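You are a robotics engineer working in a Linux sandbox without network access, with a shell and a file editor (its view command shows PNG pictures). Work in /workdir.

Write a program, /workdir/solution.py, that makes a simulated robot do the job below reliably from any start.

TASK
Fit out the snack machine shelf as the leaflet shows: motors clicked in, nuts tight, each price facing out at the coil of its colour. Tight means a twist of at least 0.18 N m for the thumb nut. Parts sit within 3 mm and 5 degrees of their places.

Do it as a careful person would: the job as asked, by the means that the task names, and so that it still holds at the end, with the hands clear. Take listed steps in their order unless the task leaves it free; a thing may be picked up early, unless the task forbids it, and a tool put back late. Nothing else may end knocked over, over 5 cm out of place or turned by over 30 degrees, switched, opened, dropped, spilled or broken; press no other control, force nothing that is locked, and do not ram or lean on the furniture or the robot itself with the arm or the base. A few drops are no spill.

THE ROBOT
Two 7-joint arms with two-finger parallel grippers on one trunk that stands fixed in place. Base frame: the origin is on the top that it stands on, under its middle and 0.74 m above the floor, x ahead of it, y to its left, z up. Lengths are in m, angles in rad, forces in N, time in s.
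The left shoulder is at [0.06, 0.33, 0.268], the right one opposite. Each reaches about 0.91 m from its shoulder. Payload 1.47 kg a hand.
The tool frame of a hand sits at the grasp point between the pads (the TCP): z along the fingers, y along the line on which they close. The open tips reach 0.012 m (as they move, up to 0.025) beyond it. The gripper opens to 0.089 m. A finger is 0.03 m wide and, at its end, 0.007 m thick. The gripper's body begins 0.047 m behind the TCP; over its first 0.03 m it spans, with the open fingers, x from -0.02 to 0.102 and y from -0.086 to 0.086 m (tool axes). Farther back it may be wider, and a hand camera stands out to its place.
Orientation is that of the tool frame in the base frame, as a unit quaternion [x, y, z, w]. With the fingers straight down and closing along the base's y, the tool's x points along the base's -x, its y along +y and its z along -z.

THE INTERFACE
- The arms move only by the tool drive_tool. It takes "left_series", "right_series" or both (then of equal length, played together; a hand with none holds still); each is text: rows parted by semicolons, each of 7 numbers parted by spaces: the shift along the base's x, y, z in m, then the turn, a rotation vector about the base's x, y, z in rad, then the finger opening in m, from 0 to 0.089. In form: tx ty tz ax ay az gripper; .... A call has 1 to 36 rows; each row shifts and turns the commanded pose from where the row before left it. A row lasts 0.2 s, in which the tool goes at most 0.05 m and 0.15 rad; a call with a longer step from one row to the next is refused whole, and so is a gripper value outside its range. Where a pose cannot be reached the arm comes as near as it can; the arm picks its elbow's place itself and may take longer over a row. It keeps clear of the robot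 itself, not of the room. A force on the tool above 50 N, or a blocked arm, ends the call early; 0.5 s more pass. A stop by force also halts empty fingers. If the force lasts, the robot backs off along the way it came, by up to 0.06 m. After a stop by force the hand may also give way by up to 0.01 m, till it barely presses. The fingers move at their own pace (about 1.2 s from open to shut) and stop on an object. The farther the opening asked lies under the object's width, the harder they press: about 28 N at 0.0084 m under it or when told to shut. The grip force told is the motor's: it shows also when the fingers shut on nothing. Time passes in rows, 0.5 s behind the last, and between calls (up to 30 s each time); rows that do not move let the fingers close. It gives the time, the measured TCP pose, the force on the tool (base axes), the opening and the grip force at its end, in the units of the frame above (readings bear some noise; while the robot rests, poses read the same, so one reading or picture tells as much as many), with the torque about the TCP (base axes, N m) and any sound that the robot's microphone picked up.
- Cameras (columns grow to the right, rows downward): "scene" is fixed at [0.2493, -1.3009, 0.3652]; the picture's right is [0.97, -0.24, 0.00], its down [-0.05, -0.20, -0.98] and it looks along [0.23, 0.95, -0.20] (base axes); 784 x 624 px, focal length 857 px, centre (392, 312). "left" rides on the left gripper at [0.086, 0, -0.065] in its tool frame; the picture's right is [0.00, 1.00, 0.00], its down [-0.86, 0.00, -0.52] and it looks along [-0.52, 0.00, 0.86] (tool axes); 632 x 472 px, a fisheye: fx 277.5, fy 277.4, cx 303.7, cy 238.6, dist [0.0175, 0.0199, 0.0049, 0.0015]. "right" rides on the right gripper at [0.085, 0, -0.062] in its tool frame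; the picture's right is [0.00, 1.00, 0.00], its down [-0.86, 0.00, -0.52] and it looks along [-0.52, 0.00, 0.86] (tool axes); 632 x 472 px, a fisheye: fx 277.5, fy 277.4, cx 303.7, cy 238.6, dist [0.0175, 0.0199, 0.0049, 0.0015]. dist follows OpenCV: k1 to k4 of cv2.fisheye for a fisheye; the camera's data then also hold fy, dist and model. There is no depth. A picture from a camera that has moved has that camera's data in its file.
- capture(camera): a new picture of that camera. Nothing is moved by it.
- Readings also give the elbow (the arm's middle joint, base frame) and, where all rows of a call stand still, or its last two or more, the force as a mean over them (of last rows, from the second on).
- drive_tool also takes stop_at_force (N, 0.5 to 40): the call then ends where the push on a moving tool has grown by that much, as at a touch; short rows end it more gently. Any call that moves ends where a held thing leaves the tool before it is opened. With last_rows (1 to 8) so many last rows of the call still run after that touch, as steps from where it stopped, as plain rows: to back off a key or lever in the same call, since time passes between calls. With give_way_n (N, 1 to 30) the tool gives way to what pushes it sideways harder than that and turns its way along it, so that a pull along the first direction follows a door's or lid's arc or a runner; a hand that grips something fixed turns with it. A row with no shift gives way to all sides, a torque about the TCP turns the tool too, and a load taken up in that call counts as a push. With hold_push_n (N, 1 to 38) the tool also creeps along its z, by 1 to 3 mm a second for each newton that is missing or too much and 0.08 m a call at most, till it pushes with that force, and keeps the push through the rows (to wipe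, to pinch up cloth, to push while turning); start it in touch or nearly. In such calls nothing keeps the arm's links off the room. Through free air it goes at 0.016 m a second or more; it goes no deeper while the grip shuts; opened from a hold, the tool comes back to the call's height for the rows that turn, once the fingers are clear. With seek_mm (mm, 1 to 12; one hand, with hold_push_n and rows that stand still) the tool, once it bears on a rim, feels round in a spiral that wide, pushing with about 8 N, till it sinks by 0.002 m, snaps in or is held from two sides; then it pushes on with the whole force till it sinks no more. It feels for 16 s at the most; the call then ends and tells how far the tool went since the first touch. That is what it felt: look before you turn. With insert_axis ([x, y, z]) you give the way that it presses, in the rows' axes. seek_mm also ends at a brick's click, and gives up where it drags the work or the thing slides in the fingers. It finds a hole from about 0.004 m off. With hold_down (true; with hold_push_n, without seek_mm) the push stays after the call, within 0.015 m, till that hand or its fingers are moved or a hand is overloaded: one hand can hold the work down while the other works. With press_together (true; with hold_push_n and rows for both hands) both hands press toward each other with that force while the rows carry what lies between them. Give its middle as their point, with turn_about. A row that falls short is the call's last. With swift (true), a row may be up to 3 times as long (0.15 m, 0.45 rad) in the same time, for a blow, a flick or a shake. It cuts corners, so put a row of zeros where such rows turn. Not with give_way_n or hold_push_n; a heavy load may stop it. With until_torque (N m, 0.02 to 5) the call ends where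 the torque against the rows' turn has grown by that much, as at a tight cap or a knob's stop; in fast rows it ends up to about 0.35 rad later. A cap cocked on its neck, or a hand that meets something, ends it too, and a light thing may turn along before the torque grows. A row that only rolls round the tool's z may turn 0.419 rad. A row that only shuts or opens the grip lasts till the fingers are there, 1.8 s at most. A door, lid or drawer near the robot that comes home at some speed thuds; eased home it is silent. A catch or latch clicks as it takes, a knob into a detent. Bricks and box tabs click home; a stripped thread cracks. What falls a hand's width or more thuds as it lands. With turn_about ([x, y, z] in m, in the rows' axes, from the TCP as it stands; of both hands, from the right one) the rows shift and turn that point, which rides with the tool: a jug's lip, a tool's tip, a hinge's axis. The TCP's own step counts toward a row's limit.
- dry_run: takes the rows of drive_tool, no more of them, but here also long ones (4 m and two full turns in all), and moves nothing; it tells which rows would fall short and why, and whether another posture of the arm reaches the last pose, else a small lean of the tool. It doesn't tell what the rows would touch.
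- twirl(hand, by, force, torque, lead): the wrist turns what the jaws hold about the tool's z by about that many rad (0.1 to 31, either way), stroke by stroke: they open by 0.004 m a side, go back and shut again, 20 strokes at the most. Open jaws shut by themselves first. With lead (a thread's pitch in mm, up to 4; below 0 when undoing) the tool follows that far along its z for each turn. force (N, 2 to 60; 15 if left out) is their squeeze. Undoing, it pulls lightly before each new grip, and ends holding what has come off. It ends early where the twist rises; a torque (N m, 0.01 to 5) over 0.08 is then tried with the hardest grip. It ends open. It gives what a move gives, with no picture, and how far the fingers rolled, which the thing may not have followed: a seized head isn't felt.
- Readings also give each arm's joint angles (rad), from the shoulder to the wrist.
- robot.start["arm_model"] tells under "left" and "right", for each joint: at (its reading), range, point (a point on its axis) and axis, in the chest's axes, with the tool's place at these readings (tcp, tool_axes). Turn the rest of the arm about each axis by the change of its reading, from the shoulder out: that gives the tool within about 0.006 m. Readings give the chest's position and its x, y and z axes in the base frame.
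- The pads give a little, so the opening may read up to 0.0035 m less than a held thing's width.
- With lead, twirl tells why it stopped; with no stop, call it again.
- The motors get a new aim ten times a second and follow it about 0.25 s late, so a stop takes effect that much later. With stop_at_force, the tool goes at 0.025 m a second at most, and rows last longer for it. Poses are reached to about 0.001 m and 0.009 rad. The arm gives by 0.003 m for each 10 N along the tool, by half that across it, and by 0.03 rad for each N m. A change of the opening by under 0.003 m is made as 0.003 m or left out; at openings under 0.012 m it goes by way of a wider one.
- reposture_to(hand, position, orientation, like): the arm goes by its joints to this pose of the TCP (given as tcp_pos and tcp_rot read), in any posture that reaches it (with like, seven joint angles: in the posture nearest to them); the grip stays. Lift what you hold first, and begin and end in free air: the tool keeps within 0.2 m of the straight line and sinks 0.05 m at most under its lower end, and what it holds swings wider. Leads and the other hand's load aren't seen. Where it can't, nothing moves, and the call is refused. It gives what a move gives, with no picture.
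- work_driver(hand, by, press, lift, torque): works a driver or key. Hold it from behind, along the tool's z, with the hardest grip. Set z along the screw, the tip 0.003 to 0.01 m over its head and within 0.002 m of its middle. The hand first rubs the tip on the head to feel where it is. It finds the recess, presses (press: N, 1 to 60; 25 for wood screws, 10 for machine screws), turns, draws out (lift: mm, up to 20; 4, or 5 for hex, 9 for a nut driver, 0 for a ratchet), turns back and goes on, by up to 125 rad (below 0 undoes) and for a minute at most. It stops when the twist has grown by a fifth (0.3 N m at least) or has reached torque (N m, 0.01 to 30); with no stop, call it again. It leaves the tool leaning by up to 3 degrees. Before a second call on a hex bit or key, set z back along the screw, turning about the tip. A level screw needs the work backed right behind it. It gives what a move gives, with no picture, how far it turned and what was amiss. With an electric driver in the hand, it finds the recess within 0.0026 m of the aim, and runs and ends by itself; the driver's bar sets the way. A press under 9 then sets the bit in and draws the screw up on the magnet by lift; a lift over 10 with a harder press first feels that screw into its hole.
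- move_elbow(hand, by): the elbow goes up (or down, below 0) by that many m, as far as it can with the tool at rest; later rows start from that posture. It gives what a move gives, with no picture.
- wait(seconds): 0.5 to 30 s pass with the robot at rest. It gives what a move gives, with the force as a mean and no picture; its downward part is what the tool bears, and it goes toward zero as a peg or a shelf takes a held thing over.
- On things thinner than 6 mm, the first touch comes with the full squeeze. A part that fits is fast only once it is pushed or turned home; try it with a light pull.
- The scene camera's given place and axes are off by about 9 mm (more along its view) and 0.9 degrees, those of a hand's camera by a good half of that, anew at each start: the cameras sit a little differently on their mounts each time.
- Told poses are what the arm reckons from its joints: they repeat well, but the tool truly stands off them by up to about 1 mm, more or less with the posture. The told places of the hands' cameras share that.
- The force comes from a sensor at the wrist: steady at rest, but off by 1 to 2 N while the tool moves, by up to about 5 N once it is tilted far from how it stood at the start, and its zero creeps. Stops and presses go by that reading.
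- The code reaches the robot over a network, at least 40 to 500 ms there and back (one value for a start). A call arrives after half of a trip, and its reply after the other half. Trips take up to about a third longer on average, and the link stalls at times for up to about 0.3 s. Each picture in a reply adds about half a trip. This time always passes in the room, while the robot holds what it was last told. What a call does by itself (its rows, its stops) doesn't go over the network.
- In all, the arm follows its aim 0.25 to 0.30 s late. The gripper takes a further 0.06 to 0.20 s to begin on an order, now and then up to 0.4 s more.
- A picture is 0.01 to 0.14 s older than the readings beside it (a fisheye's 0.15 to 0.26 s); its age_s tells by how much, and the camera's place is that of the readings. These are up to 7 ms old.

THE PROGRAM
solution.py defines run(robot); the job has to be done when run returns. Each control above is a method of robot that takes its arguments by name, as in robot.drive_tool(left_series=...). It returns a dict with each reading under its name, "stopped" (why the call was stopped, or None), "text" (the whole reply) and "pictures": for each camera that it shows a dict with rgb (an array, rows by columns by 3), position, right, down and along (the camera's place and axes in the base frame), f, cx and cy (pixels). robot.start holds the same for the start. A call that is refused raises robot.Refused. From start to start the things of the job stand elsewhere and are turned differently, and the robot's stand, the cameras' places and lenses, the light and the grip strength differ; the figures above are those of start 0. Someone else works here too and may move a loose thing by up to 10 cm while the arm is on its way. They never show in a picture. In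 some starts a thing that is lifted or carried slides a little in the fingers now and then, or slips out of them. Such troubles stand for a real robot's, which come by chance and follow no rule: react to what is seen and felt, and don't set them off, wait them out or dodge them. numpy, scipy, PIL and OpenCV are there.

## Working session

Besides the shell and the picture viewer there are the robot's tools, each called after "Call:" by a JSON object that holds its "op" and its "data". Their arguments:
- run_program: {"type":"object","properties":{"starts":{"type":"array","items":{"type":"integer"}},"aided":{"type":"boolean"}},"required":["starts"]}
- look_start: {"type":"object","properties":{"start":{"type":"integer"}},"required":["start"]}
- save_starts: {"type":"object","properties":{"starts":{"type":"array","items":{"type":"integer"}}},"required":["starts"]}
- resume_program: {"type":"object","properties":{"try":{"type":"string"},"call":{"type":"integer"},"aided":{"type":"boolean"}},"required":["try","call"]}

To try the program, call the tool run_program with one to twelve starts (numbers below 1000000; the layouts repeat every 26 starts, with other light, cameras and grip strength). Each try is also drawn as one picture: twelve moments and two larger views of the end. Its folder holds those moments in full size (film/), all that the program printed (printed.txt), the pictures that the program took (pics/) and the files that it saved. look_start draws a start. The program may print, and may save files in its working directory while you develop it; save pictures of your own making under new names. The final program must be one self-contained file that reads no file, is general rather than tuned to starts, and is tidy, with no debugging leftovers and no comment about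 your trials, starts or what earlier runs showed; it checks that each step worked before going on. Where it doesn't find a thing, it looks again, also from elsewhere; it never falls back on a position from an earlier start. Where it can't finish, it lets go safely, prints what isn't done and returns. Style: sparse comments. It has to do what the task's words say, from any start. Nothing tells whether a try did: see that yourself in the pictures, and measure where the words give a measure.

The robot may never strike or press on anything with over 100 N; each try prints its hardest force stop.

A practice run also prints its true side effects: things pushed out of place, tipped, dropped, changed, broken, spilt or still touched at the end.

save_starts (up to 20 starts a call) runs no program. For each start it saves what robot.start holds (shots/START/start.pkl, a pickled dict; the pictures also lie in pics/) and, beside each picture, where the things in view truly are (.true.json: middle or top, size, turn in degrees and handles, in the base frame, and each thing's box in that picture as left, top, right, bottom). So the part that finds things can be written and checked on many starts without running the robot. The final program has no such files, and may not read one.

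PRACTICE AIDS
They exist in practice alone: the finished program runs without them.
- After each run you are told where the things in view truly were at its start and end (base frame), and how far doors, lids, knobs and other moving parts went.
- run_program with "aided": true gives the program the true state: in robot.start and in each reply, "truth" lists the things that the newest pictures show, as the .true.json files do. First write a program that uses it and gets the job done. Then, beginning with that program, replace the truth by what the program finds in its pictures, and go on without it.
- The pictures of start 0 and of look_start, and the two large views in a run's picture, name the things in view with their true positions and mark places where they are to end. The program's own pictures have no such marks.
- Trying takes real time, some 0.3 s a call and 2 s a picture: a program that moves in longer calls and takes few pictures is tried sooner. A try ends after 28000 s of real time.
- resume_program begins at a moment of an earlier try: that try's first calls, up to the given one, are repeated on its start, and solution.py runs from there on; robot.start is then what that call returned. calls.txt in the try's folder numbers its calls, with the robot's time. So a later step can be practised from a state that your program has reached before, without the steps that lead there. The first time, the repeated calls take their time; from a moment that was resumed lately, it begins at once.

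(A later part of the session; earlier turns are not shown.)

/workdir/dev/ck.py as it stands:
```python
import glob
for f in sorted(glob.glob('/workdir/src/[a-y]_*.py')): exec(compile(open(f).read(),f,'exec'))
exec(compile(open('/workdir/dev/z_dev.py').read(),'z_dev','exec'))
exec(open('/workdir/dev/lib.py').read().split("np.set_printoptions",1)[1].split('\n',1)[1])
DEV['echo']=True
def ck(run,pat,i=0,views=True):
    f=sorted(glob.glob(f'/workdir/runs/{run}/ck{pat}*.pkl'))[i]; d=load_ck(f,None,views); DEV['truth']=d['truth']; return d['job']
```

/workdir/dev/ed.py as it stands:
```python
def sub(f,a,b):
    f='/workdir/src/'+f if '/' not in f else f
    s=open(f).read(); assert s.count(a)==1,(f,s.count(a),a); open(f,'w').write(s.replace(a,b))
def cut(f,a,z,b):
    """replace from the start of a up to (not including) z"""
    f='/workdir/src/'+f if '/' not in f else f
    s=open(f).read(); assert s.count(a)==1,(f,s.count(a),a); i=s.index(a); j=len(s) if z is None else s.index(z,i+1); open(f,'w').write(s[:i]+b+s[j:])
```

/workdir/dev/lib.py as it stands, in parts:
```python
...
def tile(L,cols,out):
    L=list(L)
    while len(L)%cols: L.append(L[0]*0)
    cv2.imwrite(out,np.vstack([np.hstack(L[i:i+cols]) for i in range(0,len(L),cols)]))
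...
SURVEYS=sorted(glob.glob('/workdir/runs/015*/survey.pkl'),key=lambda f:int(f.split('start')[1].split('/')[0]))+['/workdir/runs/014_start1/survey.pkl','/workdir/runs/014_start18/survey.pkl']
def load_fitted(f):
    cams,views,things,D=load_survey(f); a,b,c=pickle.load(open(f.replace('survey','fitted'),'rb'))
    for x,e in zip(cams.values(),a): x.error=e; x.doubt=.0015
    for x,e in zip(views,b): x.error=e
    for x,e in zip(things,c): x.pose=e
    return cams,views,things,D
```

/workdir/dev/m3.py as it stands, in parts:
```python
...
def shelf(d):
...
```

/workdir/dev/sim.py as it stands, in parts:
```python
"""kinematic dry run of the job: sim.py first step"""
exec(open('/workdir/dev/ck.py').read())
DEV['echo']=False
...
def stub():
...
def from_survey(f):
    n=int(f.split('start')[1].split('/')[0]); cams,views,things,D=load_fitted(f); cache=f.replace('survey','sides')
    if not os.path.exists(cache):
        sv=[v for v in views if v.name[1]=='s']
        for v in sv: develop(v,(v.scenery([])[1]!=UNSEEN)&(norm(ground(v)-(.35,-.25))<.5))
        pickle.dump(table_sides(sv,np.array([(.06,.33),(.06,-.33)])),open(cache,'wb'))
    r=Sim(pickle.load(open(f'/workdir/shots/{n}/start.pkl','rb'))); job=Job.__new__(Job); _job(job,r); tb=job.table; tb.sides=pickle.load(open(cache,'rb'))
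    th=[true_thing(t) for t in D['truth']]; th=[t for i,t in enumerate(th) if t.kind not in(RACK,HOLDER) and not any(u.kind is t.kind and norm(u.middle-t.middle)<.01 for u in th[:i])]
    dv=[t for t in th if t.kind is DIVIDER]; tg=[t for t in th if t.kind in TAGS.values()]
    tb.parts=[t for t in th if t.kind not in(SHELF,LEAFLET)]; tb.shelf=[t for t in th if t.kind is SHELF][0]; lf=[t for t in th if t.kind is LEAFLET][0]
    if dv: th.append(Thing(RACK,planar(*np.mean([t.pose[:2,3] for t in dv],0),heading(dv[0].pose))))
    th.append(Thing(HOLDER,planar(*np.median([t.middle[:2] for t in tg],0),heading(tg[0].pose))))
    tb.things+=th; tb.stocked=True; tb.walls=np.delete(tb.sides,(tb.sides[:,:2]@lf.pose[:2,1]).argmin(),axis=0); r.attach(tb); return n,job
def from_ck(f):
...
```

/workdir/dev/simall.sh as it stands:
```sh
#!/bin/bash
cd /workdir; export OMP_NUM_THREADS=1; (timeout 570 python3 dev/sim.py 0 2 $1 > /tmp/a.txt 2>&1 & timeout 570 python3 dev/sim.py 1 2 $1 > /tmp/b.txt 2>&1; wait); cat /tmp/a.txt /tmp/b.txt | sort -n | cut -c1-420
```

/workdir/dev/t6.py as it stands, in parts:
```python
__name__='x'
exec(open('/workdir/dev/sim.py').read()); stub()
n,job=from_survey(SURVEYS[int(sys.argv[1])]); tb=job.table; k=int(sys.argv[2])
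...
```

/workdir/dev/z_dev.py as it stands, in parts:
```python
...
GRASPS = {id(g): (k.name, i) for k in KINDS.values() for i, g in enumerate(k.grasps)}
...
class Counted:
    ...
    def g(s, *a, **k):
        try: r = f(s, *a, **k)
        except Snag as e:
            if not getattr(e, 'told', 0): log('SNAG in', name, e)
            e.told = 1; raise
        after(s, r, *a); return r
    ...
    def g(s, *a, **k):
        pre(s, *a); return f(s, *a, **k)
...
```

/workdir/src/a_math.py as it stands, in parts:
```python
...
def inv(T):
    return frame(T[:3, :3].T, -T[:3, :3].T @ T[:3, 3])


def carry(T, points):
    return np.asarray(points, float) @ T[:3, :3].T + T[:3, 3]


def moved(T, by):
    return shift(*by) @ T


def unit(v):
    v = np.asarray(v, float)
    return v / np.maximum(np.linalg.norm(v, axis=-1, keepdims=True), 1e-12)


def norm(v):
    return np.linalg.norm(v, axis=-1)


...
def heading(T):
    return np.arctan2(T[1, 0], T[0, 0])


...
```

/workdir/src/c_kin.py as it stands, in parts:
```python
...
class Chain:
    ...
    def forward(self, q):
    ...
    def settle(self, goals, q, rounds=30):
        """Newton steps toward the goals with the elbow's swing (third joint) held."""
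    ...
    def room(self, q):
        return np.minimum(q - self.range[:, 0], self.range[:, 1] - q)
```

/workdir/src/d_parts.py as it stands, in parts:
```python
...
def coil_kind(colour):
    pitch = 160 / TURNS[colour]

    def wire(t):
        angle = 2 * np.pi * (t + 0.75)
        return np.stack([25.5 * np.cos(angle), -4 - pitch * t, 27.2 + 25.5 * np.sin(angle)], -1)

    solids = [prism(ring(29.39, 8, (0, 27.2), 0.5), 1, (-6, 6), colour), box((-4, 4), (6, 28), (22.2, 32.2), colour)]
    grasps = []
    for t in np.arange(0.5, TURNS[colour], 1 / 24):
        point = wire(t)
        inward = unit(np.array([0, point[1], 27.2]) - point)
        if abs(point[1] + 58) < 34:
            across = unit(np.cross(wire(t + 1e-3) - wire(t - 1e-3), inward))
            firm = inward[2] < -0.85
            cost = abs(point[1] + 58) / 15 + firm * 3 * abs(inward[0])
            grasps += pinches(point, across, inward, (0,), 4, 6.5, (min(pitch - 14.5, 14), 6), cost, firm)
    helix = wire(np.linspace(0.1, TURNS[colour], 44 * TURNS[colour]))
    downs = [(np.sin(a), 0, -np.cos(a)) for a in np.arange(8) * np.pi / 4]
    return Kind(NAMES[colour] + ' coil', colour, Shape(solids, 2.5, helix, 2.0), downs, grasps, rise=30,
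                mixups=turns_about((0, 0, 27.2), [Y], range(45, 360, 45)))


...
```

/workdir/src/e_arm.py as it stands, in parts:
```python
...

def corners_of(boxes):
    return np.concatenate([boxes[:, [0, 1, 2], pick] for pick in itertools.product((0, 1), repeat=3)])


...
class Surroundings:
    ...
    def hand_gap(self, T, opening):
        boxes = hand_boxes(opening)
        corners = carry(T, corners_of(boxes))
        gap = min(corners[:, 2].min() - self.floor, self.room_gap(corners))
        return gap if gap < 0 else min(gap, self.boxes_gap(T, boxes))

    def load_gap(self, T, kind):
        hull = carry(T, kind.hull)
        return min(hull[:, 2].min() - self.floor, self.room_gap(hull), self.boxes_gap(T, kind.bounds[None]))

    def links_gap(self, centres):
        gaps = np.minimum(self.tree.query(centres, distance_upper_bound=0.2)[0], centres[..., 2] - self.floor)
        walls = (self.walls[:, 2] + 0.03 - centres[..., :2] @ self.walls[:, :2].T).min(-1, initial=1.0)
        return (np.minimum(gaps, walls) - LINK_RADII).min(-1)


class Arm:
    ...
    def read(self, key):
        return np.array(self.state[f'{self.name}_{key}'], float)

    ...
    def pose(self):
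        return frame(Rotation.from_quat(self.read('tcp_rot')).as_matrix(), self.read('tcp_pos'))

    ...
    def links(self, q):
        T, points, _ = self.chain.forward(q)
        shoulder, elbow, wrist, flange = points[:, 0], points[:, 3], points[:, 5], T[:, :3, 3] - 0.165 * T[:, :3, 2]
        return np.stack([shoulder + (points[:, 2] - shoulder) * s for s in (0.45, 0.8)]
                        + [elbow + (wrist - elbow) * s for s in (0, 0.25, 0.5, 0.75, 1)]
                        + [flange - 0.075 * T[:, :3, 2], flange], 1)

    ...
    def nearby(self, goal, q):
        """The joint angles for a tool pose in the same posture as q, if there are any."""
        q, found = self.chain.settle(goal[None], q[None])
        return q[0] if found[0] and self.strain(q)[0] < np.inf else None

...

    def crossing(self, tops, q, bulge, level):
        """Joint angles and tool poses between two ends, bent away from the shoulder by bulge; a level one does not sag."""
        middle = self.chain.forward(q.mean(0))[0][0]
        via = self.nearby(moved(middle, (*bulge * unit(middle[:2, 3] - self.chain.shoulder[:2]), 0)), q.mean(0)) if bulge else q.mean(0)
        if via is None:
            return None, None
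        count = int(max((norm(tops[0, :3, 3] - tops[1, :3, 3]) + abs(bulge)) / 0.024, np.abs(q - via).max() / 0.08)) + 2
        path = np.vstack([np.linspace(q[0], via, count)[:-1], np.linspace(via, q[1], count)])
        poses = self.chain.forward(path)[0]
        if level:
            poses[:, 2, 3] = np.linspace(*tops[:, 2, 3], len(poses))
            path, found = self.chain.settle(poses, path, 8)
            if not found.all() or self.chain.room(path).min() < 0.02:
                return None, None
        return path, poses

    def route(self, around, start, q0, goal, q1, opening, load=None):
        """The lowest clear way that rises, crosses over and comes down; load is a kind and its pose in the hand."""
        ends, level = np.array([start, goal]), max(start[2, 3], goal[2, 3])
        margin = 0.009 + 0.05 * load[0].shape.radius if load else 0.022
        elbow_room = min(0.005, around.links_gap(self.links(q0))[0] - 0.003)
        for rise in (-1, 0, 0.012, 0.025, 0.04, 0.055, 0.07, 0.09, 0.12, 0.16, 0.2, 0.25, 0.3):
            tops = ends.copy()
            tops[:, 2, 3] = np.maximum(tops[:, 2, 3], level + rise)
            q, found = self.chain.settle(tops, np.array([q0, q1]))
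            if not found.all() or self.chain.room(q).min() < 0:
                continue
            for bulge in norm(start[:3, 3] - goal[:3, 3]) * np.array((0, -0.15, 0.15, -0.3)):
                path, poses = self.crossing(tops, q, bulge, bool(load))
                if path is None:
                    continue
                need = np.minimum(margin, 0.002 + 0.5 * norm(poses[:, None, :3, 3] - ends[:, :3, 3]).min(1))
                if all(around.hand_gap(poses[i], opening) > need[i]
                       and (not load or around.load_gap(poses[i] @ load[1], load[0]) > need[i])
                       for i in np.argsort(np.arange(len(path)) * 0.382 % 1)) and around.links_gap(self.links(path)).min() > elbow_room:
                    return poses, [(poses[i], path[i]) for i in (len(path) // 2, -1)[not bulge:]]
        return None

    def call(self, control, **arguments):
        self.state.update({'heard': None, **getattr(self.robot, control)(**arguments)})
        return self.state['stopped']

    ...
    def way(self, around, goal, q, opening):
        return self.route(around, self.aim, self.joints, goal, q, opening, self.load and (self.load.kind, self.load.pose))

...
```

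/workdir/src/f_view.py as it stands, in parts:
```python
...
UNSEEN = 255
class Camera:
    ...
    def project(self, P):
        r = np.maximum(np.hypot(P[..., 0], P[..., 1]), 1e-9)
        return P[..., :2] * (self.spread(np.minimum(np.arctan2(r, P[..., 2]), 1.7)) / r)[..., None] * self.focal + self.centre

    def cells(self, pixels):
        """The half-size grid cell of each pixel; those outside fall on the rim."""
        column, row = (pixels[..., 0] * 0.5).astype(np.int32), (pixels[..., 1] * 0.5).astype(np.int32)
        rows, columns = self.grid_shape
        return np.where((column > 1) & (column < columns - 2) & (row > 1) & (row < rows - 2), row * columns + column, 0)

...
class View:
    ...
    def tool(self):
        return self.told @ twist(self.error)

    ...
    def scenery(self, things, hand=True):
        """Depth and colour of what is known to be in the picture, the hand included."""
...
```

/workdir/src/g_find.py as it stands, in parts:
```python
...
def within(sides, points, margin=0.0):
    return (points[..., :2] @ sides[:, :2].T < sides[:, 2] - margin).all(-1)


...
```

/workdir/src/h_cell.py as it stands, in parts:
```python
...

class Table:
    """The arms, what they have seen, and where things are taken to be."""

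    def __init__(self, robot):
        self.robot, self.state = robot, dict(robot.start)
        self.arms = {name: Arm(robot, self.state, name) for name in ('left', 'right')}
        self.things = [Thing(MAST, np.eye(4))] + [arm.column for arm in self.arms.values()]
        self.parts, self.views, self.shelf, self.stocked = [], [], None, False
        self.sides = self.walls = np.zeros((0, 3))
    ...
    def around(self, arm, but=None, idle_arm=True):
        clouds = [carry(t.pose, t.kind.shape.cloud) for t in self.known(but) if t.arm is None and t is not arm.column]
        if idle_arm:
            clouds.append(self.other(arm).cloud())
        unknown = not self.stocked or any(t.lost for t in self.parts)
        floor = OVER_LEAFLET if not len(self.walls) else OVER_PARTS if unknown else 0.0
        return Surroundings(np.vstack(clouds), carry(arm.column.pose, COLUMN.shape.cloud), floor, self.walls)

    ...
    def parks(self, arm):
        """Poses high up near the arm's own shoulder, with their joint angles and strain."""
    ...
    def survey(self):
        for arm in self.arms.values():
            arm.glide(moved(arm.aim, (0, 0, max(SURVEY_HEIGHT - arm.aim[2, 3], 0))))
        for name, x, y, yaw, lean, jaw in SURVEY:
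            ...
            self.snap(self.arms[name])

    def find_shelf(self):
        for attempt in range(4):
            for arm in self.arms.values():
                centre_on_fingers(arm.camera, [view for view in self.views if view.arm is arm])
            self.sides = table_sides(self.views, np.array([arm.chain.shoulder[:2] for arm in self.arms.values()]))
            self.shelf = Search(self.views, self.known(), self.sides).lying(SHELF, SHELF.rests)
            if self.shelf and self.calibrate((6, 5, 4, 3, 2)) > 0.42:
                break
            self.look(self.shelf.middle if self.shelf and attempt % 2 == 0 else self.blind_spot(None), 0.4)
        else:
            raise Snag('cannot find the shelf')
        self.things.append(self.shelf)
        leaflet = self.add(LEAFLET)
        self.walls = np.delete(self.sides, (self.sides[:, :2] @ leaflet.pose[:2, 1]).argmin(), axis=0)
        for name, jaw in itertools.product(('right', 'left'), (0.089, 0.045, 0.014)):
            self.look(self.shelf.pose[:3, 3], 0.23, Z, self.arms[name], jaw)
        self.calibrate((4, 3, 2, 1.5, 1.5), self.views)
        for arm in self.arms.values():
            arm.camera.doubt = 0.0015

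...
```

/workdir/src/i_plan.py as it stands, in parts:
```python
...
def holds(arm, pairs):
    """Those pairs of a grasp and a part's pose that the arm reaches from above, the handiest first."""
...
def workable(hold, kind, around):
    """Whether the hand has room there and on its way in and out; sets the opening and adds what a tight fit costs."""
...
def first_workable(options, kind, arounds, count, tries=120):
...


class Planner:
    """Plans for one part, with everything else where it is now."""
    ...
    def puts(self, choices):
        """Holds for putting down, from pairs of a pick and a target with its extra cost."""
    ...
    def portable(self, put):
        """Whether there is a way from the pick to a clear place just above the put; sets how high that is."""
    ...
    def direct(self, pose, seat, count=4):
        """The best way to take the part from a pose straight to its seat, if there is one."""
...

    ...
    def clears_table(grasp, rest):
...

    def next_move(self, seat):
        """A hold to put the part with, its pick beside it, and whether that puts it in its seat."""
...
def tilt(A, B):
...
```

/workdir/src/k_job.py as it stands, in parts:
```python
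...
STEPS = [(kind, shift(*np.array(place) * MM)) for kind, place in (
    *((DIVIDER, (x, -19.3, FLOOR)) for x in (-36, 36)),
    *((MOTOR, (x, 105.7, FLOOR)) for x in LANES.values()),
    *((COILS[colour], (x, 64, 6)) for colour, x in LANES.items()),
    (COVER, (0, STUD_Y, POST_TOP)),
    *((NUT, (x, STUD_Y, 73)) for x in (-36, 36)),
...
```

```bash
cd /workdir; cat > dev/t7.py <<'E'
__name__='x'
exec(open('/workdir/dev/sim.py').read()); stub()
def show(arm,around,start,q0,goal,q1,op,load=None,rises=(0,.06,.15)):
    print('from',start[:3,3],q0,'to',goal[:3,3],q1)
    for rise in rises:
        tops=np.array([start,goal]); tops[:,2,3]=tops[:,2,3].max()+rise; q,f=arm.chain.settle(tops,np.array([q0,q1]))
        for b in (0,-.15,-.3):
            path,poses=arm.crossing(tops,q,b*norm(start[:3,3]-goal[:3,3]),bool(load))
            if path is None: print(rise,b,f,'none'); continue
            k=np.linspace(0,len(path)-1,9).astype(int)
            print(rise,b,f,'L',(around.links_gap(arm.links(path[k]))*1e3).round(),'H',np.round([around.hand_gap(T,op)*1e3 for T in poses[k]]),load and np.round([around.load_gap(T@load[1],load[0])*1e3 for T in poses[k]]))
n,job=from_survey(SURVEYS[0]); tb=job.table; a=tb.arms['left']; ar=tb.around(a)
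T,q,_=[p for p in tb.parks(a) if norm(p[0][:3,3]-(.23,.43,.42))<.01 and p[1][6]>1][0]
show(a,ar,a.aim,a.joints,T,q,.089,None,(0,))
n,job=from_survey(SURVEYS[3]); tb=job.table; kind,seat=STEPS[0]; t=[t for t in tb.parts if t.kind is kind][0]; pl=Planner(tb,t); seat=tb.shelf.pose@seat
picks=pl.picks(t.pose,[g for g in kind.grasps if g.firm],16); puts=first_workable(pl.puts([(p,seat,0) for p in picks]),kind,pl.arounds,8); print(len(picks),len(puts))
for put in puts[:2]:
    pl.portable(put); show(put.arm,pl.arounds[put.arm],put.pick.tool,put.pick.q,put.hover,put.arm.nearby(put.hover,put.q),.004,(kind,inv(put.grasp.pose)))
E
python3 dev/t7.py
```

```text
from [ 0.46 -0.02  0.36] [ 0.59  0.21  0.15  1.41 -0.03  1.52 -2.4 ] to [0.23 0.43 0.42] [-0.52 -0.85  0.    2.15 -0.    1.84  1.3 ]
0 0 [ True  True] L [106.  87.  69.  42.  21.   8.   4.   8.  18.] H [ 30.  30.  30.  20.  -7. -12. -29. -11.  28.] None
0 -0.15 [ True  True] L [106.  81.  48.  13. -15. -14.  -7.   1.  18.] H [30. 30. 30. 30. 30. 30.  2.  3. 28.] None
0 -0.3 [ True  True] L [106.  73.  22. -19. -43. -32. -18.  -1.  18.] H [30. 30. 30. 30. 30. 30. 30. 21. 28.] None
16 8
from [-0.05  0.18  0.07] [ 2.31 -0.54  0.    3.02 -0.14  0.9  -0.35] to [ 0.31 -0.14  0.1 ] [ 1.17  0.41  0.    1.87 -0.29  0.98 -1.01]
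0 0 [ True  True] L [ 87.  37. -19. -52. -57. -15.  37.  73. 116.] H [30. 10.  0.  0.  0. 14. 30. 30. 30.] [22.  0. 20.  0.  0.  0. 17.  9.  7.]
0 -0.15 [ True  True] L [ 87.  52.   9. -31. -49. -29.  27.  76. 116.] H [30. 10. 16.  0.  0.  0. 25. 30. 30.] [22.  6. 13.  9.  0.  0.  0.  6.  7.]
0 -0.3 [ True  True] L [ 87.  61.  36.  20.   5. -42.  23.  75. 116.] H [30. 14. 10. 21.  6.  0. 21. 30. 30.] [22. 14.  0. 12. 15.  0.  0. 11.  7.]
0.06 0 [ True  True] L [ 84.  34. -22. -45. -60. -15.  37.  79. 118.] H [30. 30.  0.  0.  0. 13. 30. 30. 30.] [30. 30. 23.  0.  0. 30. 30. 30. 30.]
0.06 -0.15 [ True  True] L [ 84.  50.  10. -27. -54. -30.  26.  79. 118.] H [30. 30. 13.  0.  0.  0. 30. 30. 30.] [30. 30. 30. 20.  0.  0. 30. 30. 30.]
0.06 -0.3 [ True  True] L [ 84.  60.  38.  23.  10. -39.  21.  72. 118.] H [30. 30. 30. 25. 11.  0. 28. 30. 30.] [30. 30. 30. 30. 30.  0. 30. 30. 30.]
0.15 0 [ True  True] L [ 81.  31. -24. -38. -57. -14.  37.  81. 121.] H [30. 30.  0.  0.  0. 15. 30. 30. 30.] [30. 30. 30.  0.  6. 30. 30. 30. 30.]
0.15 -0.15 [ True  True] L [ 81.  48.  10. -25. -54. -26.  28.  82. 121.] H [30. 30. 11.  0.  0.  0. 30. 30. 30.] [30. 30. 30. 29.  0. 17. 30. 30. 30.]
0.15 -0.3 [ True  True] L [ 81.  59.  39.  25.  12. -33.  23.  72. 121.] H [30. 30. 30. 25. 13.  0. 30. 30. 30.] [30. 30. 30. 30. 30.  4. 30. 30. 30.]
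from [-0.02  0.19  0.07] [ 2.26 -0.66  0.    3.09 -0.15  0.95 -0.4 ] to [ 0.33 -0.12  0.1 ] [ 1.12  0.38  0.    1.91 -0.3   0.95 -1.04]
0 0 [ True  True] L [ 90.  41. -14. -46. -42.   0.  50.  91. 127.] H [30. 10.  0.  0.  0. 14. 30. 30. 30.] [22.  0. 22.  0.  0.  0. 16.  9.  7.]
0 -0.15 [ True  True] L [ 90.  58.  20. -14. -50. -23.  41.  89. 127.] H [30. 11. 17.  0.  0.  0. 25. 30. 30.] [22.  7. 11. 11.  0.  0.  0.  6.  7.]
0 -0.3 [ True  True] L [ 90.  69.  48.  34.  19. -29.  34.  85. 127.] H [30. 15. 10. 16. 20.  0. 21. 30. 30.] [22. 15.  0.  8. 21.  0.  0. 10.  7.]
0.06 0 [ True  True] L [ 70.  41. -10. -50. -41.   0.  49.  92. 130.] H [30. 30.  0.  0.  0. 19. 30. 30. 30.] [30. 30. 25.  0.  0. 30. 30. 30. 30.]
0.06 -0.15 [ True  True] L [ 70.  59.  23. -13. -46. -20.  40.  92. 130.] H [30. 30. 23.  0.  0.  0. 30. 30. 30.] [30. 30. 30. 21.  0.  0. 30. 30. 30.]
0.06 -0.3 [ True  True] L [ 70.  70.  51.  37.  19. -25.  32.  83. 130.] H [30. 30. 30. 30. 23.  0. 30. 30. 30.] [30. 30. 30. 30. 30.  0. 30. 30. 30.]
0.15 0 [ True  True] L [ 64.  41.  -9. -51. -41.   3.  50.  94. 132.] H [30. 30.  0.  0.  0. 24. 30. 30. 30.] [30. 30. 30.  0.  5. 30. 30. 30. 30.]
0.15 -0.15 [ True  True] L [ 64.  59.  23. -12. -43. -14.  41.  92. 132.] H [30. 30. 24.  0.  0.  0. 30. 30. 30.] [30. 30. 30. 30.  0. 15. 30. 30. 30.]
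0.15 -0.3 [ True  True] L [ 64.  70.  52.  35.  14. -19.  33.  83. 132.] H [30. 30. 30. 30. 25.  0. 30. 30. 30.] [30. 30. 30. 30. 30.  0. 30. 30. 30.]
```

```bash
cd /workdir; python3 - <<'E'
import cv2,numpy as np
L=[cv2.resize(cv2.imread(f'shots/{s}/pics/000_scene.png'),(470,374)) for s in (4,5,1)]
import glob
L+=[cv2.resize(cv2.imread(f),(470,374)) for f in [sorted(glob.glob('runs/016_start0/film/*'))[5]]+sorted(glob.glob('runs/016_start0/pics/*left.png'))[2:6:3]]
cv2.imwrite('v/a.png',np.vstack([np.hstack(L[:3]),np.hstack(L[3:6])]))
E
```

```text
(no output)
```

View /workdir/v/a.png

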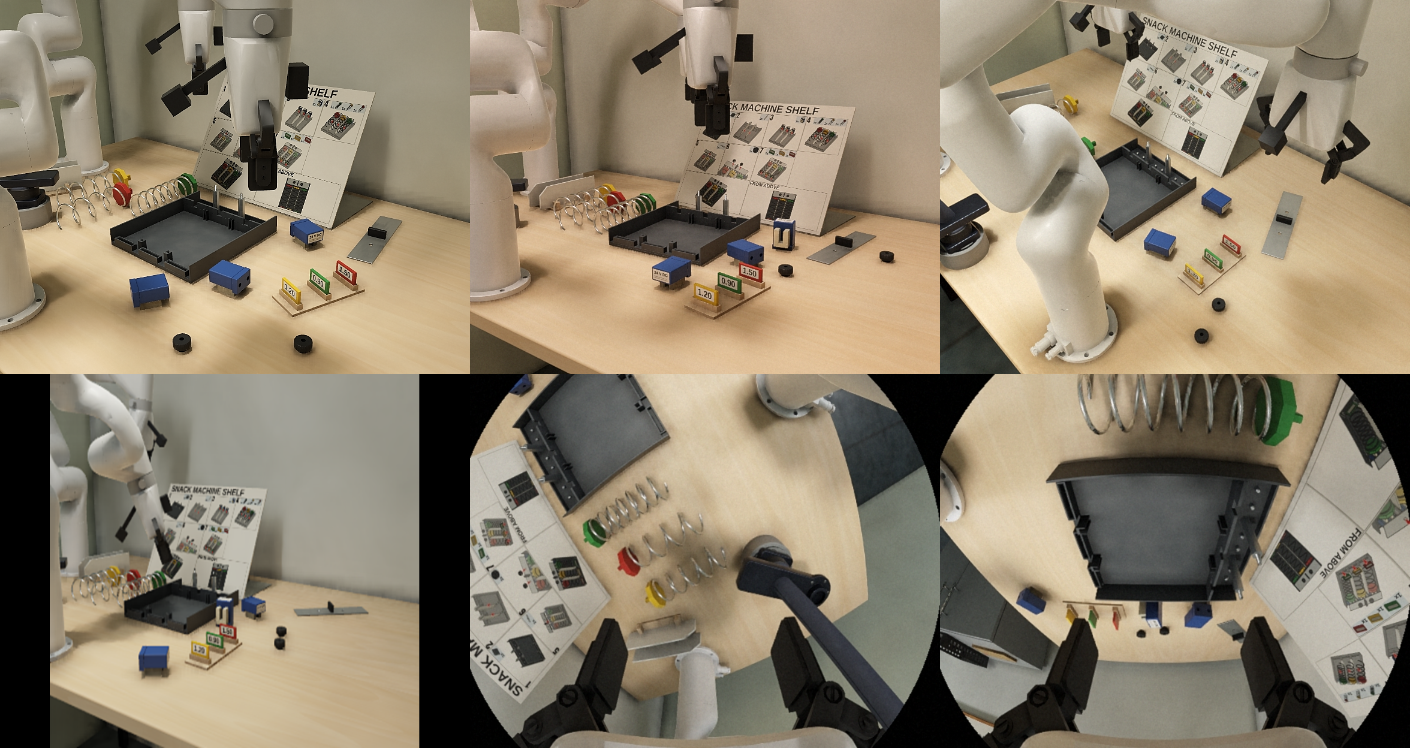

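```bash
cd /workdir; cat > dev/t8.py <<'E'
exec(open('/workdir/dev/ck.py').read())
L=[]
for i in (0,2,3,4,1,5):
    f=SURVEYS[i]; cams,views,things,D=load_fitted(f); sides=pickle.load(open(f.replace('survey','sides'),'rb')) if os.path.exists(f.replace('survey','sides')) else np.zeros((0,3))
    step=.008; g=np.dstack(np.meshgrid(np.arange(-1.5,2.1,step),np.arange(1.5,-2.1,-step),-.74)); out=np.zeros(g.shape,'u1')
    for v in [v for v in views if v.name[1]=='s']:
        P=carry(inv(v.pose),g); px=v.camera.project(P).astype('f4'); c=v.camera.cells(px); o=v.pose[:3,3]; top=o+(g-o)*(o[2]/(o[2]+.74))
        ok=(v.scenery([])[1][c]!=UNSEEN)&~within(sides,top,-.01)&(P[...,2]>0); im=cv2.remap(v.image,px,None,1)[...,::-1]
        ok&=(out.sum(2)==0)|(im.sum(2)<out.sum(2)); out[ok]=im[ok]
    out=(255*(out/255)**.6).astype('u1'); out[within(sides,g)&~within(sides,g,.012)]=(0,0,255)
    for d in (.1,.2,.3): out[within(sides,g,-d)&~within(sides,g,-d+.007)]=(0,255,255)
    cv2.putText(out,f[-19:-11],(4,16),0,.5,(255,255,0),2); L.append(out)
tile(L,3,'v/a.png')
E
python3 dev/t8.py
```

```text
(no output)
```

View /workdir/v/a.png

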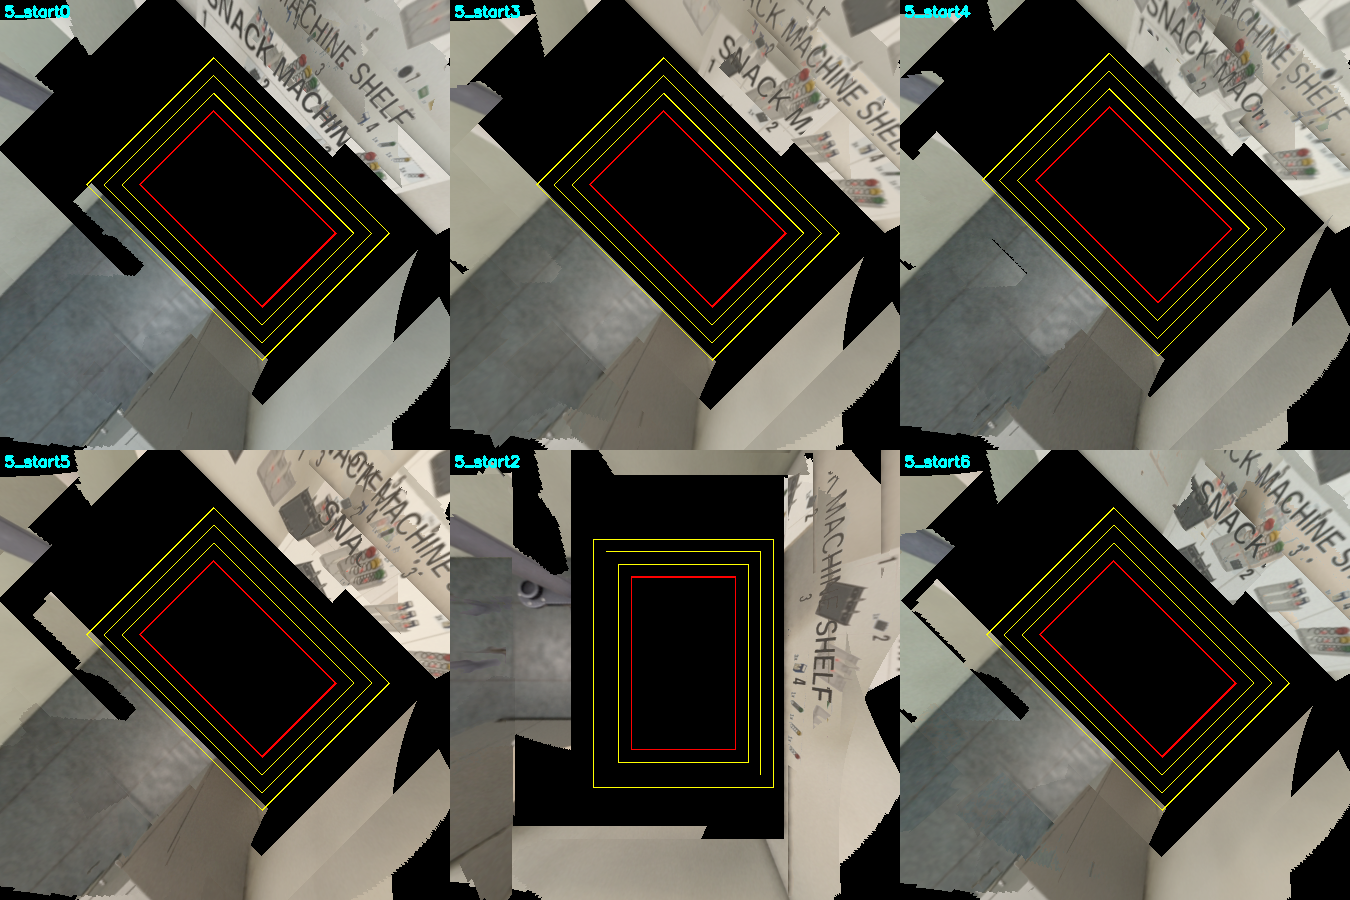

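```bash
cd /workdir; python3 - <<'E'
exec(open('/workdir/dev/ed.py').read())
sub('d_parts.py',"(0,), 4, 6.5, (min(pitch - 14.5, 14), 6), cost, firm)","(0,), 4, min(pitch / 4.6, 6.5), (min(pitch - 14.5, 14), 6), cost, firm)")
sub('e_arm.py',"(self.walls[:, 2] + 0.03 - centres","(self.walls[:, 2] - centres")
sub('h_cell.py',"""        self.walls = np.delete(self.sides, (self.sides[:, :2] @ leaflet.pose[:2, 1]).argmin(), axis=0)
""","""        self.walls = walls_round(self.sides, leaflet.pose[:2, 1])
""")
sub('h_cell.py',"class Table:",'''def walls_round(sides, back):
    """The walls stand close behind the table and a little way off its ends."""
    facing = sides[:, :2] @ back
    return (sides + np.where(facing > 0.7, 0.025, 0.12)[:, None] * Z)[facing > -0.7]


class Table:''')
sub('/workdir/dev/sim.py',"np.delete(tb.sides,(tb.sides[:,:2]@lf.pose[:2,1]).argmin(),axis=0)","walls_round(tb.sides,lf.pose[:2,1])")
cut('e_arm.py',"    def crossing(self","        path = np.vstack",'''    def crossing(self, tops, q, detour, level):
        """Joint angles and tool poses between two ends by way of a detour; a level crossing does not sag."""
        swing, fold, roll, bulge = detour
        via, span = q[0] + (q[1] - q[0]) * (swing, *[fold] * 5, roll), norm(tops[0, :3, 3] - tops[1, :3, 3])
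        if bulge:
            T = self.chain.forward(via)[0][0]
            via = self.nearby(moved(T, (*bulge * span * unit(T[:2, 3] - self.chain.shoulder[:2]), 0)), via)
        if via is None or self.chain.room(via).min() < 0:
            return None, None
        count = int(max(norm(self.chain.forward(via)[0][0, :3, 3] - tops[:, :3, 3]).max() / 0.011, np.abs(q - via).max() / 0.08)) + 2
''')
cut('e_arm.py',"        for rise in (-1, 0, 0.012","    def call(self",'''        raised = {}
        for rise, detour in DETOURS:
            tops = ends.copy()
            tops[:, 2, 3] = np.maximum(tops[:, 2, 3], level + rise)
            if rise not in raised:
                raised[rise] = self.chain.settle(tops, np.array([q0, q1]))
            q, found = raised[rise]
            path, poses = self.crossing(tops, q, detour, bool(load)) if found.all() and self.chain.room(q).min() > 0 else (None, None)
            if path is None:
                continue
            need = np.minimum(margin, 0.002 + 0.5 * norm(poses[:, None, :3, 3] - ends[:, :3, 3]).min(1))
            if all(around.hand_gap(poses[i], opening) > need[i]
                   and (not load or around.load_gap(poses[i] @ load[1], load[0]) > need[i])
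                   for i in np.argsort(np.arange(len(path)) * 0.382 % 1)) and around.links_gap(self.links(path)).min() > elbow_room:
                return poses, [(poses[i], path[i]) for i in (len(path) // 2, -1)[detour == STRAIGHT:]]
        return None

''')
sub('e_arm.py',"""

def corners_of(""","""# A detour's halfway point: how far the shoulder's swing, the fold and the wrist's roll have got, and its outward bulge.
STRAIGHT = 0.5, 0.5, 0.5, 0.0
DETOURS = sorted([(rise, (0.5, 0.5, 0.5, bulge)) for bulge in (0.0, -0.15, 0.15, -0.3)
                  for rise in (-1, 0, 0.012, 0.025, 0.04, 0.055, 0.07, 0.09, 0.12, 0.16, 0.2, 0.25, 0.3)]
                 + [(rise, (swing, 1 - swing, roll, bulge)) for rise in (0.025, 0.07, 0.16)
                    for swing in (0.15, 0.85) for roll in (0.0, 0.5, 1.0) for bulge in (0.0, -0.12)],
                 key=lambda way: max(way[0], -0.01) + 0.1 * abs(way[1][3]) + 0.3 * abs(way[1][0] - 0.5))


def corners_of(""")
E
dev/simall.sh
```

```text
0 47s div:R2 div:R4 mot:R4 mot:r7,R4 mot:r10,R4 coi:R1 coi:R2 coi:R6 cov:R4 nut:R2 nut:R1 tag:R2 tag:R1 tag:R1
1 44s div:L2 div:L2 mot:r8,R4 mot:r9,L4 mot:[no way to take it],FAIL coi:R2 coi:L2 coi:R6 cov:R3 nut:R2 nut:R5 tag:R2 tag:R3 tag:R3
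2 42s div:L2 div:L2 mot:R4 mot:r8,R4 mot:[no way to take it],FAIL coi:R2 coi:L2 coi:R6 cov:R3 nut:R2 nut:R2 tag:R2 tag:R2 tag:R3
3 72s div:R2 div:L7 mot:r8,R4 mot:l8,L4 mot:l8,R5 coi:R1 coi:R2 coi:R5 cov:R6 nut:R2 nut:R2 tag:R2 tag:R2 tag:R2
4 92s div:L3,[no clear way],L4 div:L3,[no clear way],L5,[no clear way],L5,[no clear way],L5 mot:r9,R4 mot:r10,L4 mot:[no way to take it],FAIL coi:L2 coi:R2 coi:R6 cov:R3 nut:R2 nut:R2 tag:R3 tag:R2 tag:R2
5 45s div:R2 div:R3 mot:R4 mot:r9,R5 mot:[no way to take it],FAIL coi:R1 coi:R2 coi:R6 cov:R3 nut:R1 nut:R2 tag:R1 tag:R1 tag:R1
6 70s div:R2 div:L8,[no clear way],L9 mot:r10,R4 mot:r8,R4 mot:r8,R4 coi:R2 coi:R2 coi:R6 cov:R3 nut:R1 nut:[no way to take it],FAIL tag:R2 tag:R2 tag:R3
7 73s div:L4 div:L4,[no clear way],L5,[no clear way],L5,[no clear way],FAIL mot:R4 mot:r9,R4 mot:[no way to take it],FAIL coi:R1 coi:R2 coi:R5 cov:R3 nut:R2 nut:R2 tag:R3 tag:R3 tag:R2
8 54s div:L2 div:R2 mot:R4 mot:r9,R4 mot:r8,UNREACH,[unreachable],R5 coi:R2 coi:R2 coi:R6 cov:R3 nut:R3 nut:R3 tag:R2 tag:R4 tag:R3
9 49s div:R2 div:R2 mot:r8,R4 mot:r8,R4 mot:r10,UNREACH,[unreachable],FAIL coi:R1 coi:R2 coi:R6 cov:R3 nut:R2 nut:R2 tag:R2 tag:R3 tag:R2
10 230s div:R2 div:L2 mot:r21,r20,UNREACH,[unreachable],r20,UNREACH,FAIL mot:r20,UNREACH,[unreachable],r20,UNREACH,[unreachable],FAIL mot:r12,UNREACH,[unreachable],r12,UNREACH,[unreachable],FAIL coi:R2 coi:R3 coi:R6 cov:R4 nut:R7,UNREACH,[unreachable],FAIL nut:R2 tag:R2 tag:R2 tag:R2
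11 78s div:R2 div:R2 mot:r9,R5 mot:r9,R4 mot:r8,UNREACH,[unreachable],R5,UNREACH,[unreachable],FAIL coi:R2 coi:R2 coi:R6 cov:R3 nut:R2 nut:R2 tag:R2 tag:R2 tag:R2
12 71s div:L4,[no clear way],L4 div:L4,[no clear way],L5 mot:r12,R4 mot:l8,R5 mot:[no way to take it],FAIL coi:R1 coi:R2 coi:R6 cov:R3 nut:R2 nut:R2 tag:R3 tag:R3 tag:R3
```

```bash
cd /workdir; cat > dev/t6.py <<'E'
__name__='x'
exec(open('/workdir/dev/sim.py').read()); stub()
def upto(n,k):
    n,job=from_survey([f for f in SURVEYS if f.endswith(f'start{n}/survey.pkl')][0]); tb=job.table
    for kind,seat in STEPS[:k]:
        t=min([t for t in tb.parts if t.kind is kind and t.seat is None],key=lambda t:tilt(t.pose,seat)+norm(t.middle-(tb.shelf.pose@seat)[:3,3])); t.seat=seat; t.pose=tb.shelf.pose@seat
    return job
def why(pl,H,N=8):
  kind=pl.kind
  for h in H[:N]:
    ar=pl.arounds[h.arm]; own=carry(inv(h.grasp.pose),kind.shape.cloud); c=h.cost
    print(' ',h.arm.name,GRASPS[id(h.grasp)][1],'c%.1f'%c,'lean%.0f'%np.degrees(np.arccos(-h.tool[2,2])),'hand %.1f'%(1e3*ar.hand_gap(h.tool,h.grasp.width)),'links %.0f'%(1e3*ar.links_gap(h.arm.links(h.q))[0]),workable(h,kind,ar),h.q)
if len(sys.argv)>2:
  for n in sys.argv[2:]:
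    k=int(sys.argv[1]); job=upto(n,k); tb=job.table; kind,seat=STEPS[k]; seat=tb.shelf.pose@seat
    for t in [t for t in tb.parts if t.kind is kind and t.seat is None]:
        pl=Planner(tb,t); print(n,kind.name,t.middle,np.degrees(heading(t.pose)).round(),'direct',pl.direct(t.pose,seat) is not None)
        P=pl.picks(t.pose,kind.grasps,30); print(' picks',[(p.arm.name[0],GRASPS[id(p.grasp)][1],round(p.cost,1)) for p in P][:0],len(P))
        up=kind.rests[0]; G=[g for g in kind.grasps if up[2,:3]@g.pose[:3,2]<-.35 and pl.clears_table(g,up)]; print(' can stand',len(G),'among picks',sum(p.grasp in G for p in P))
        for a in tb.arms.values(): why(pl,holds(a,[(g,t.pose,g.cost) for g in G]),4)
E
python3 dev/t6.py 4 1 2 5; python3 dev/t6.py 10 6
```

```text
1 motor [ 0.14 -0.16  0.02] -48.0 direct False
 picks [] 25
 can stand 46 among picks 0
  left 43 c0.5 lean30 hand 2.2 links -45 False [ 1.58  0.64  0.    1.72 -0.41  1.19 -0.59]
  left 45 c1.0 lean45 hand -5.3 links -55 False [ 1.66  0.83  0.    1.46 -0.5   1.49 -0.54]
  left 91 c1.0 lean30 hand 0.0 links -51 False [ 1.6   0.66  0.    1.67 -0.4   1.22 -0.59]
  left 93 c1.6 lean45 hand -5.3 links -51 False [ 1.68  0.87  0.    1.39 -0.49  1.53 -0.54]
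2 motor [ 0.18 -0.44  0.02] 167.0 direct False
 picks [] 12
 can stand 46 among picks 2
  left 43 c0.5 lean30 hand 12.3 links 2 False [1.39 1.02 0.   1.21 0.46 0.47 2.36]
  left 91 c1.2 lean30 hand 12.3 links 10 False [1.38 0.97 0.   1.3  0.5  0.43 2.31]
  left 45 c2.0 lean45 hand -5.3 links -4 False [1.42 0.99 0.   1.32 1.28 0.28 1.59]
  left 47 c2.0 lean60 hand -34.2 links 2 False [ 1.16  1.25  0.    1.13 -1.27 -0.57 -2.27]
  right 47 c1.9 lean60 hand -34.2 links 40 False [ 0.44  0.05  0.    3.   -0.86  1.1  -0.08]
  right 95 c2.3 lean60 hand -34.2 links 43 False [ 0.5   0.07  0.    2.97 -0.8   1.11 -0.08]
  right 93 c6.1 lean45 hand -5.3 links 74 False [ 1.24 -0.59 -1.1   3.1  -1.17  1.39 -0.1 ]
  right 94 c7.3 lean60 hand 9.5 links 43 True [ 1.66  0.14 -1.1   2.99 -0.68  1.03  2.96]
5 motor [ 0.36 -0.38  0.02] -44.0 direct False
 picks [] 32
 can stand 46 among picks 5
  right 43 c0.9 lean30 hand 12.3 links 122 True [-0.37 -0.15  0.    2.89  1.24  0.51  0.82]
  right 91 c1.5 lean30 hand 12.3 links 126 True [-0.43 -0.16  0.    2.9   1.2   0.53  0.81]
  right 45 c1.5 lean45 hand -5.3 links 105 False [-0.62 -0.03  0.    2.86  1.4   0.79  0.45]
  right 93 c2.0 lean45 hand -5.3 links 105 False [-0.69 -0.04  0.    2.86  1.34  0.81  0.44]
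6 thumb nut [ 0.78 -0.4   0.01] 130.0 direct False
 picks [] 27
 can stand 48 among picks 27
  right 30 c1.0 lean30 hand 4.1 links 106 True [-0.18  0.92  0.    1.36  0.71  0.63  1.73]
  right 33 c1.0 lean30 hand 4.1 links 106 True [-0.18  0.92  0.    1.36  0.71  0.63 -1.41]
  right 106 c1.0 lean30 hand 4.1 links 112 True [-0.02  0.91  0.    1.37 -0.71  0.62 -1.75]
  right 105 c1.0 lean30 hand 4.1 links 112 True [-0.02  0.91  0.    1.37 -0.71  0.62  1.39]
```

```bash
cd /workdir; cat > dev/t9.py <<'E'
import sys; A=sys.argv[1:]; sys.argv=sys.argv[:1]
exec(open('/workdir/dev/t6.py').read())
k=int(A[0]); job=upto(A[1],k); tb=job.table; kind,seat=STEPS[k]; seat=tb.shelf.pose@seat
t=[t for t in tb.parts if t.kind is kind and t.seat is None][0]; pl=Planner(tb,t)
_f=first_workable
def first_workable(o,kind,ar,count,tries=120):
    r=_f(o,kind,ar,count,tries)
    if tries==400:
        print('options',len(o),'workable',len(r)); why(pl,o,6)
        for p in r[:8]: print(GRASPS[id(p.grasp)][1],'%.1f'%p.cost,p.pose[:3,3],p.q,p.pick.q,pl.portable(p),pl.direct(p.pose,seat,1) is not None)
    return r
t0=time.time(); print(pl.next_move(seat),time.time()-t0)
E
python3 dev/t9.py 4 5; python3 dev/t9.py 2 10
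```

```text
options 1993 workable 14
  right 43 c3.8 lean60 hand 12.5 links -1 False [-0.37  0.82  0.    2.22 -0.04 -0.95  0.  ]
  right 43 c3.9 lean60 hand 10.8 links 4 False [-0.28  0.82  0.    2.24 -0.05 -0.96  0.01]
  right 43 c4.1 lean60 hand 0.0 links 35 False [-0.06  0.76  0.    2.47  0.93 -1.1   0.09]
  right 43 c4.3 lean60 hand 12.5 links 70 True [ 0.05  1.06  0.    1.18 -0.85  1.6   2.4 ]
  right 43 c4.5 lean60 hand 10.6 links 61 True [-0.08  0.76  0.    1.74 -0.91  1.4   2.57]
  right 43 c4.5 lean60 hand 7.0 links 15 True [ 0.1   0.92  0.    1.91  1.41 -0.97 -0.35]
43 4.4 [ 0.61 -0.5   0.  ] [ 0.05  1.06  0.    1.18 -0.85  1.6   2.4 ] [-0.37 -0.15  0.    2.89  1.24  0.51  0.82] True True
43 4.7 [ 0.5  -0.56  0.  ] [-0.08  0.76  0.    1.74 -0.91  1.4   2.57] [-0.37 -0.15  0.    2.89  1.24  0.51  0.82] True True
43 4.5 [ 0.55 -0.59  0.  ] [-0.12  0.73  0.    1.81 -1.18  1.2   2.49] [-0.37 -0.15  0.    2.89  1.24  0.51  0.82] True True
43 4.7 [ 0.59 -0.54  0.  ] [ 0.1   0.92  0.    1.91  1.41 -0.97 -0.35] [-0.37 -0.15  0.    2.89  1.24  0.51  0.82] True True
91 4.5 [ 0.65 -0.55  0.  ] [-0.37  0.78  0.    2.25 -0.04 -0.93  0.01] [-0.43 -0.16  0.    2.9   1.2   0.53  0.81] True True
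91 4.5 [ 0.66 -0.49  0.  ] [-0.28  0.77  0.    2.26 -0.06 -0.94  0.01] [-0.43 -0.16  0.    2.9   1.2   0.53  0.81] True True
43 4.6 [ 0.44 -0.66  0.  ] [-1.05  1.02  0.    1.26  0.67  1.72 -2.56] [-0.37 -0.15  0.    2.89  1.24  0.51  0.82] True True
43 4.6 [ 0.45 -0.61  0.  ] [-1.16  0.78  0.    2.38 -1.2  -1.05 -0.02] [-0.37 -0.15  0.    2.89  1.24  0.51  0.82] True True
(<x.Hold object at 0x7f1942302530>, False) 9.421149253845215
options 0 workable 0
(None, False) 0.31163954734802246
```

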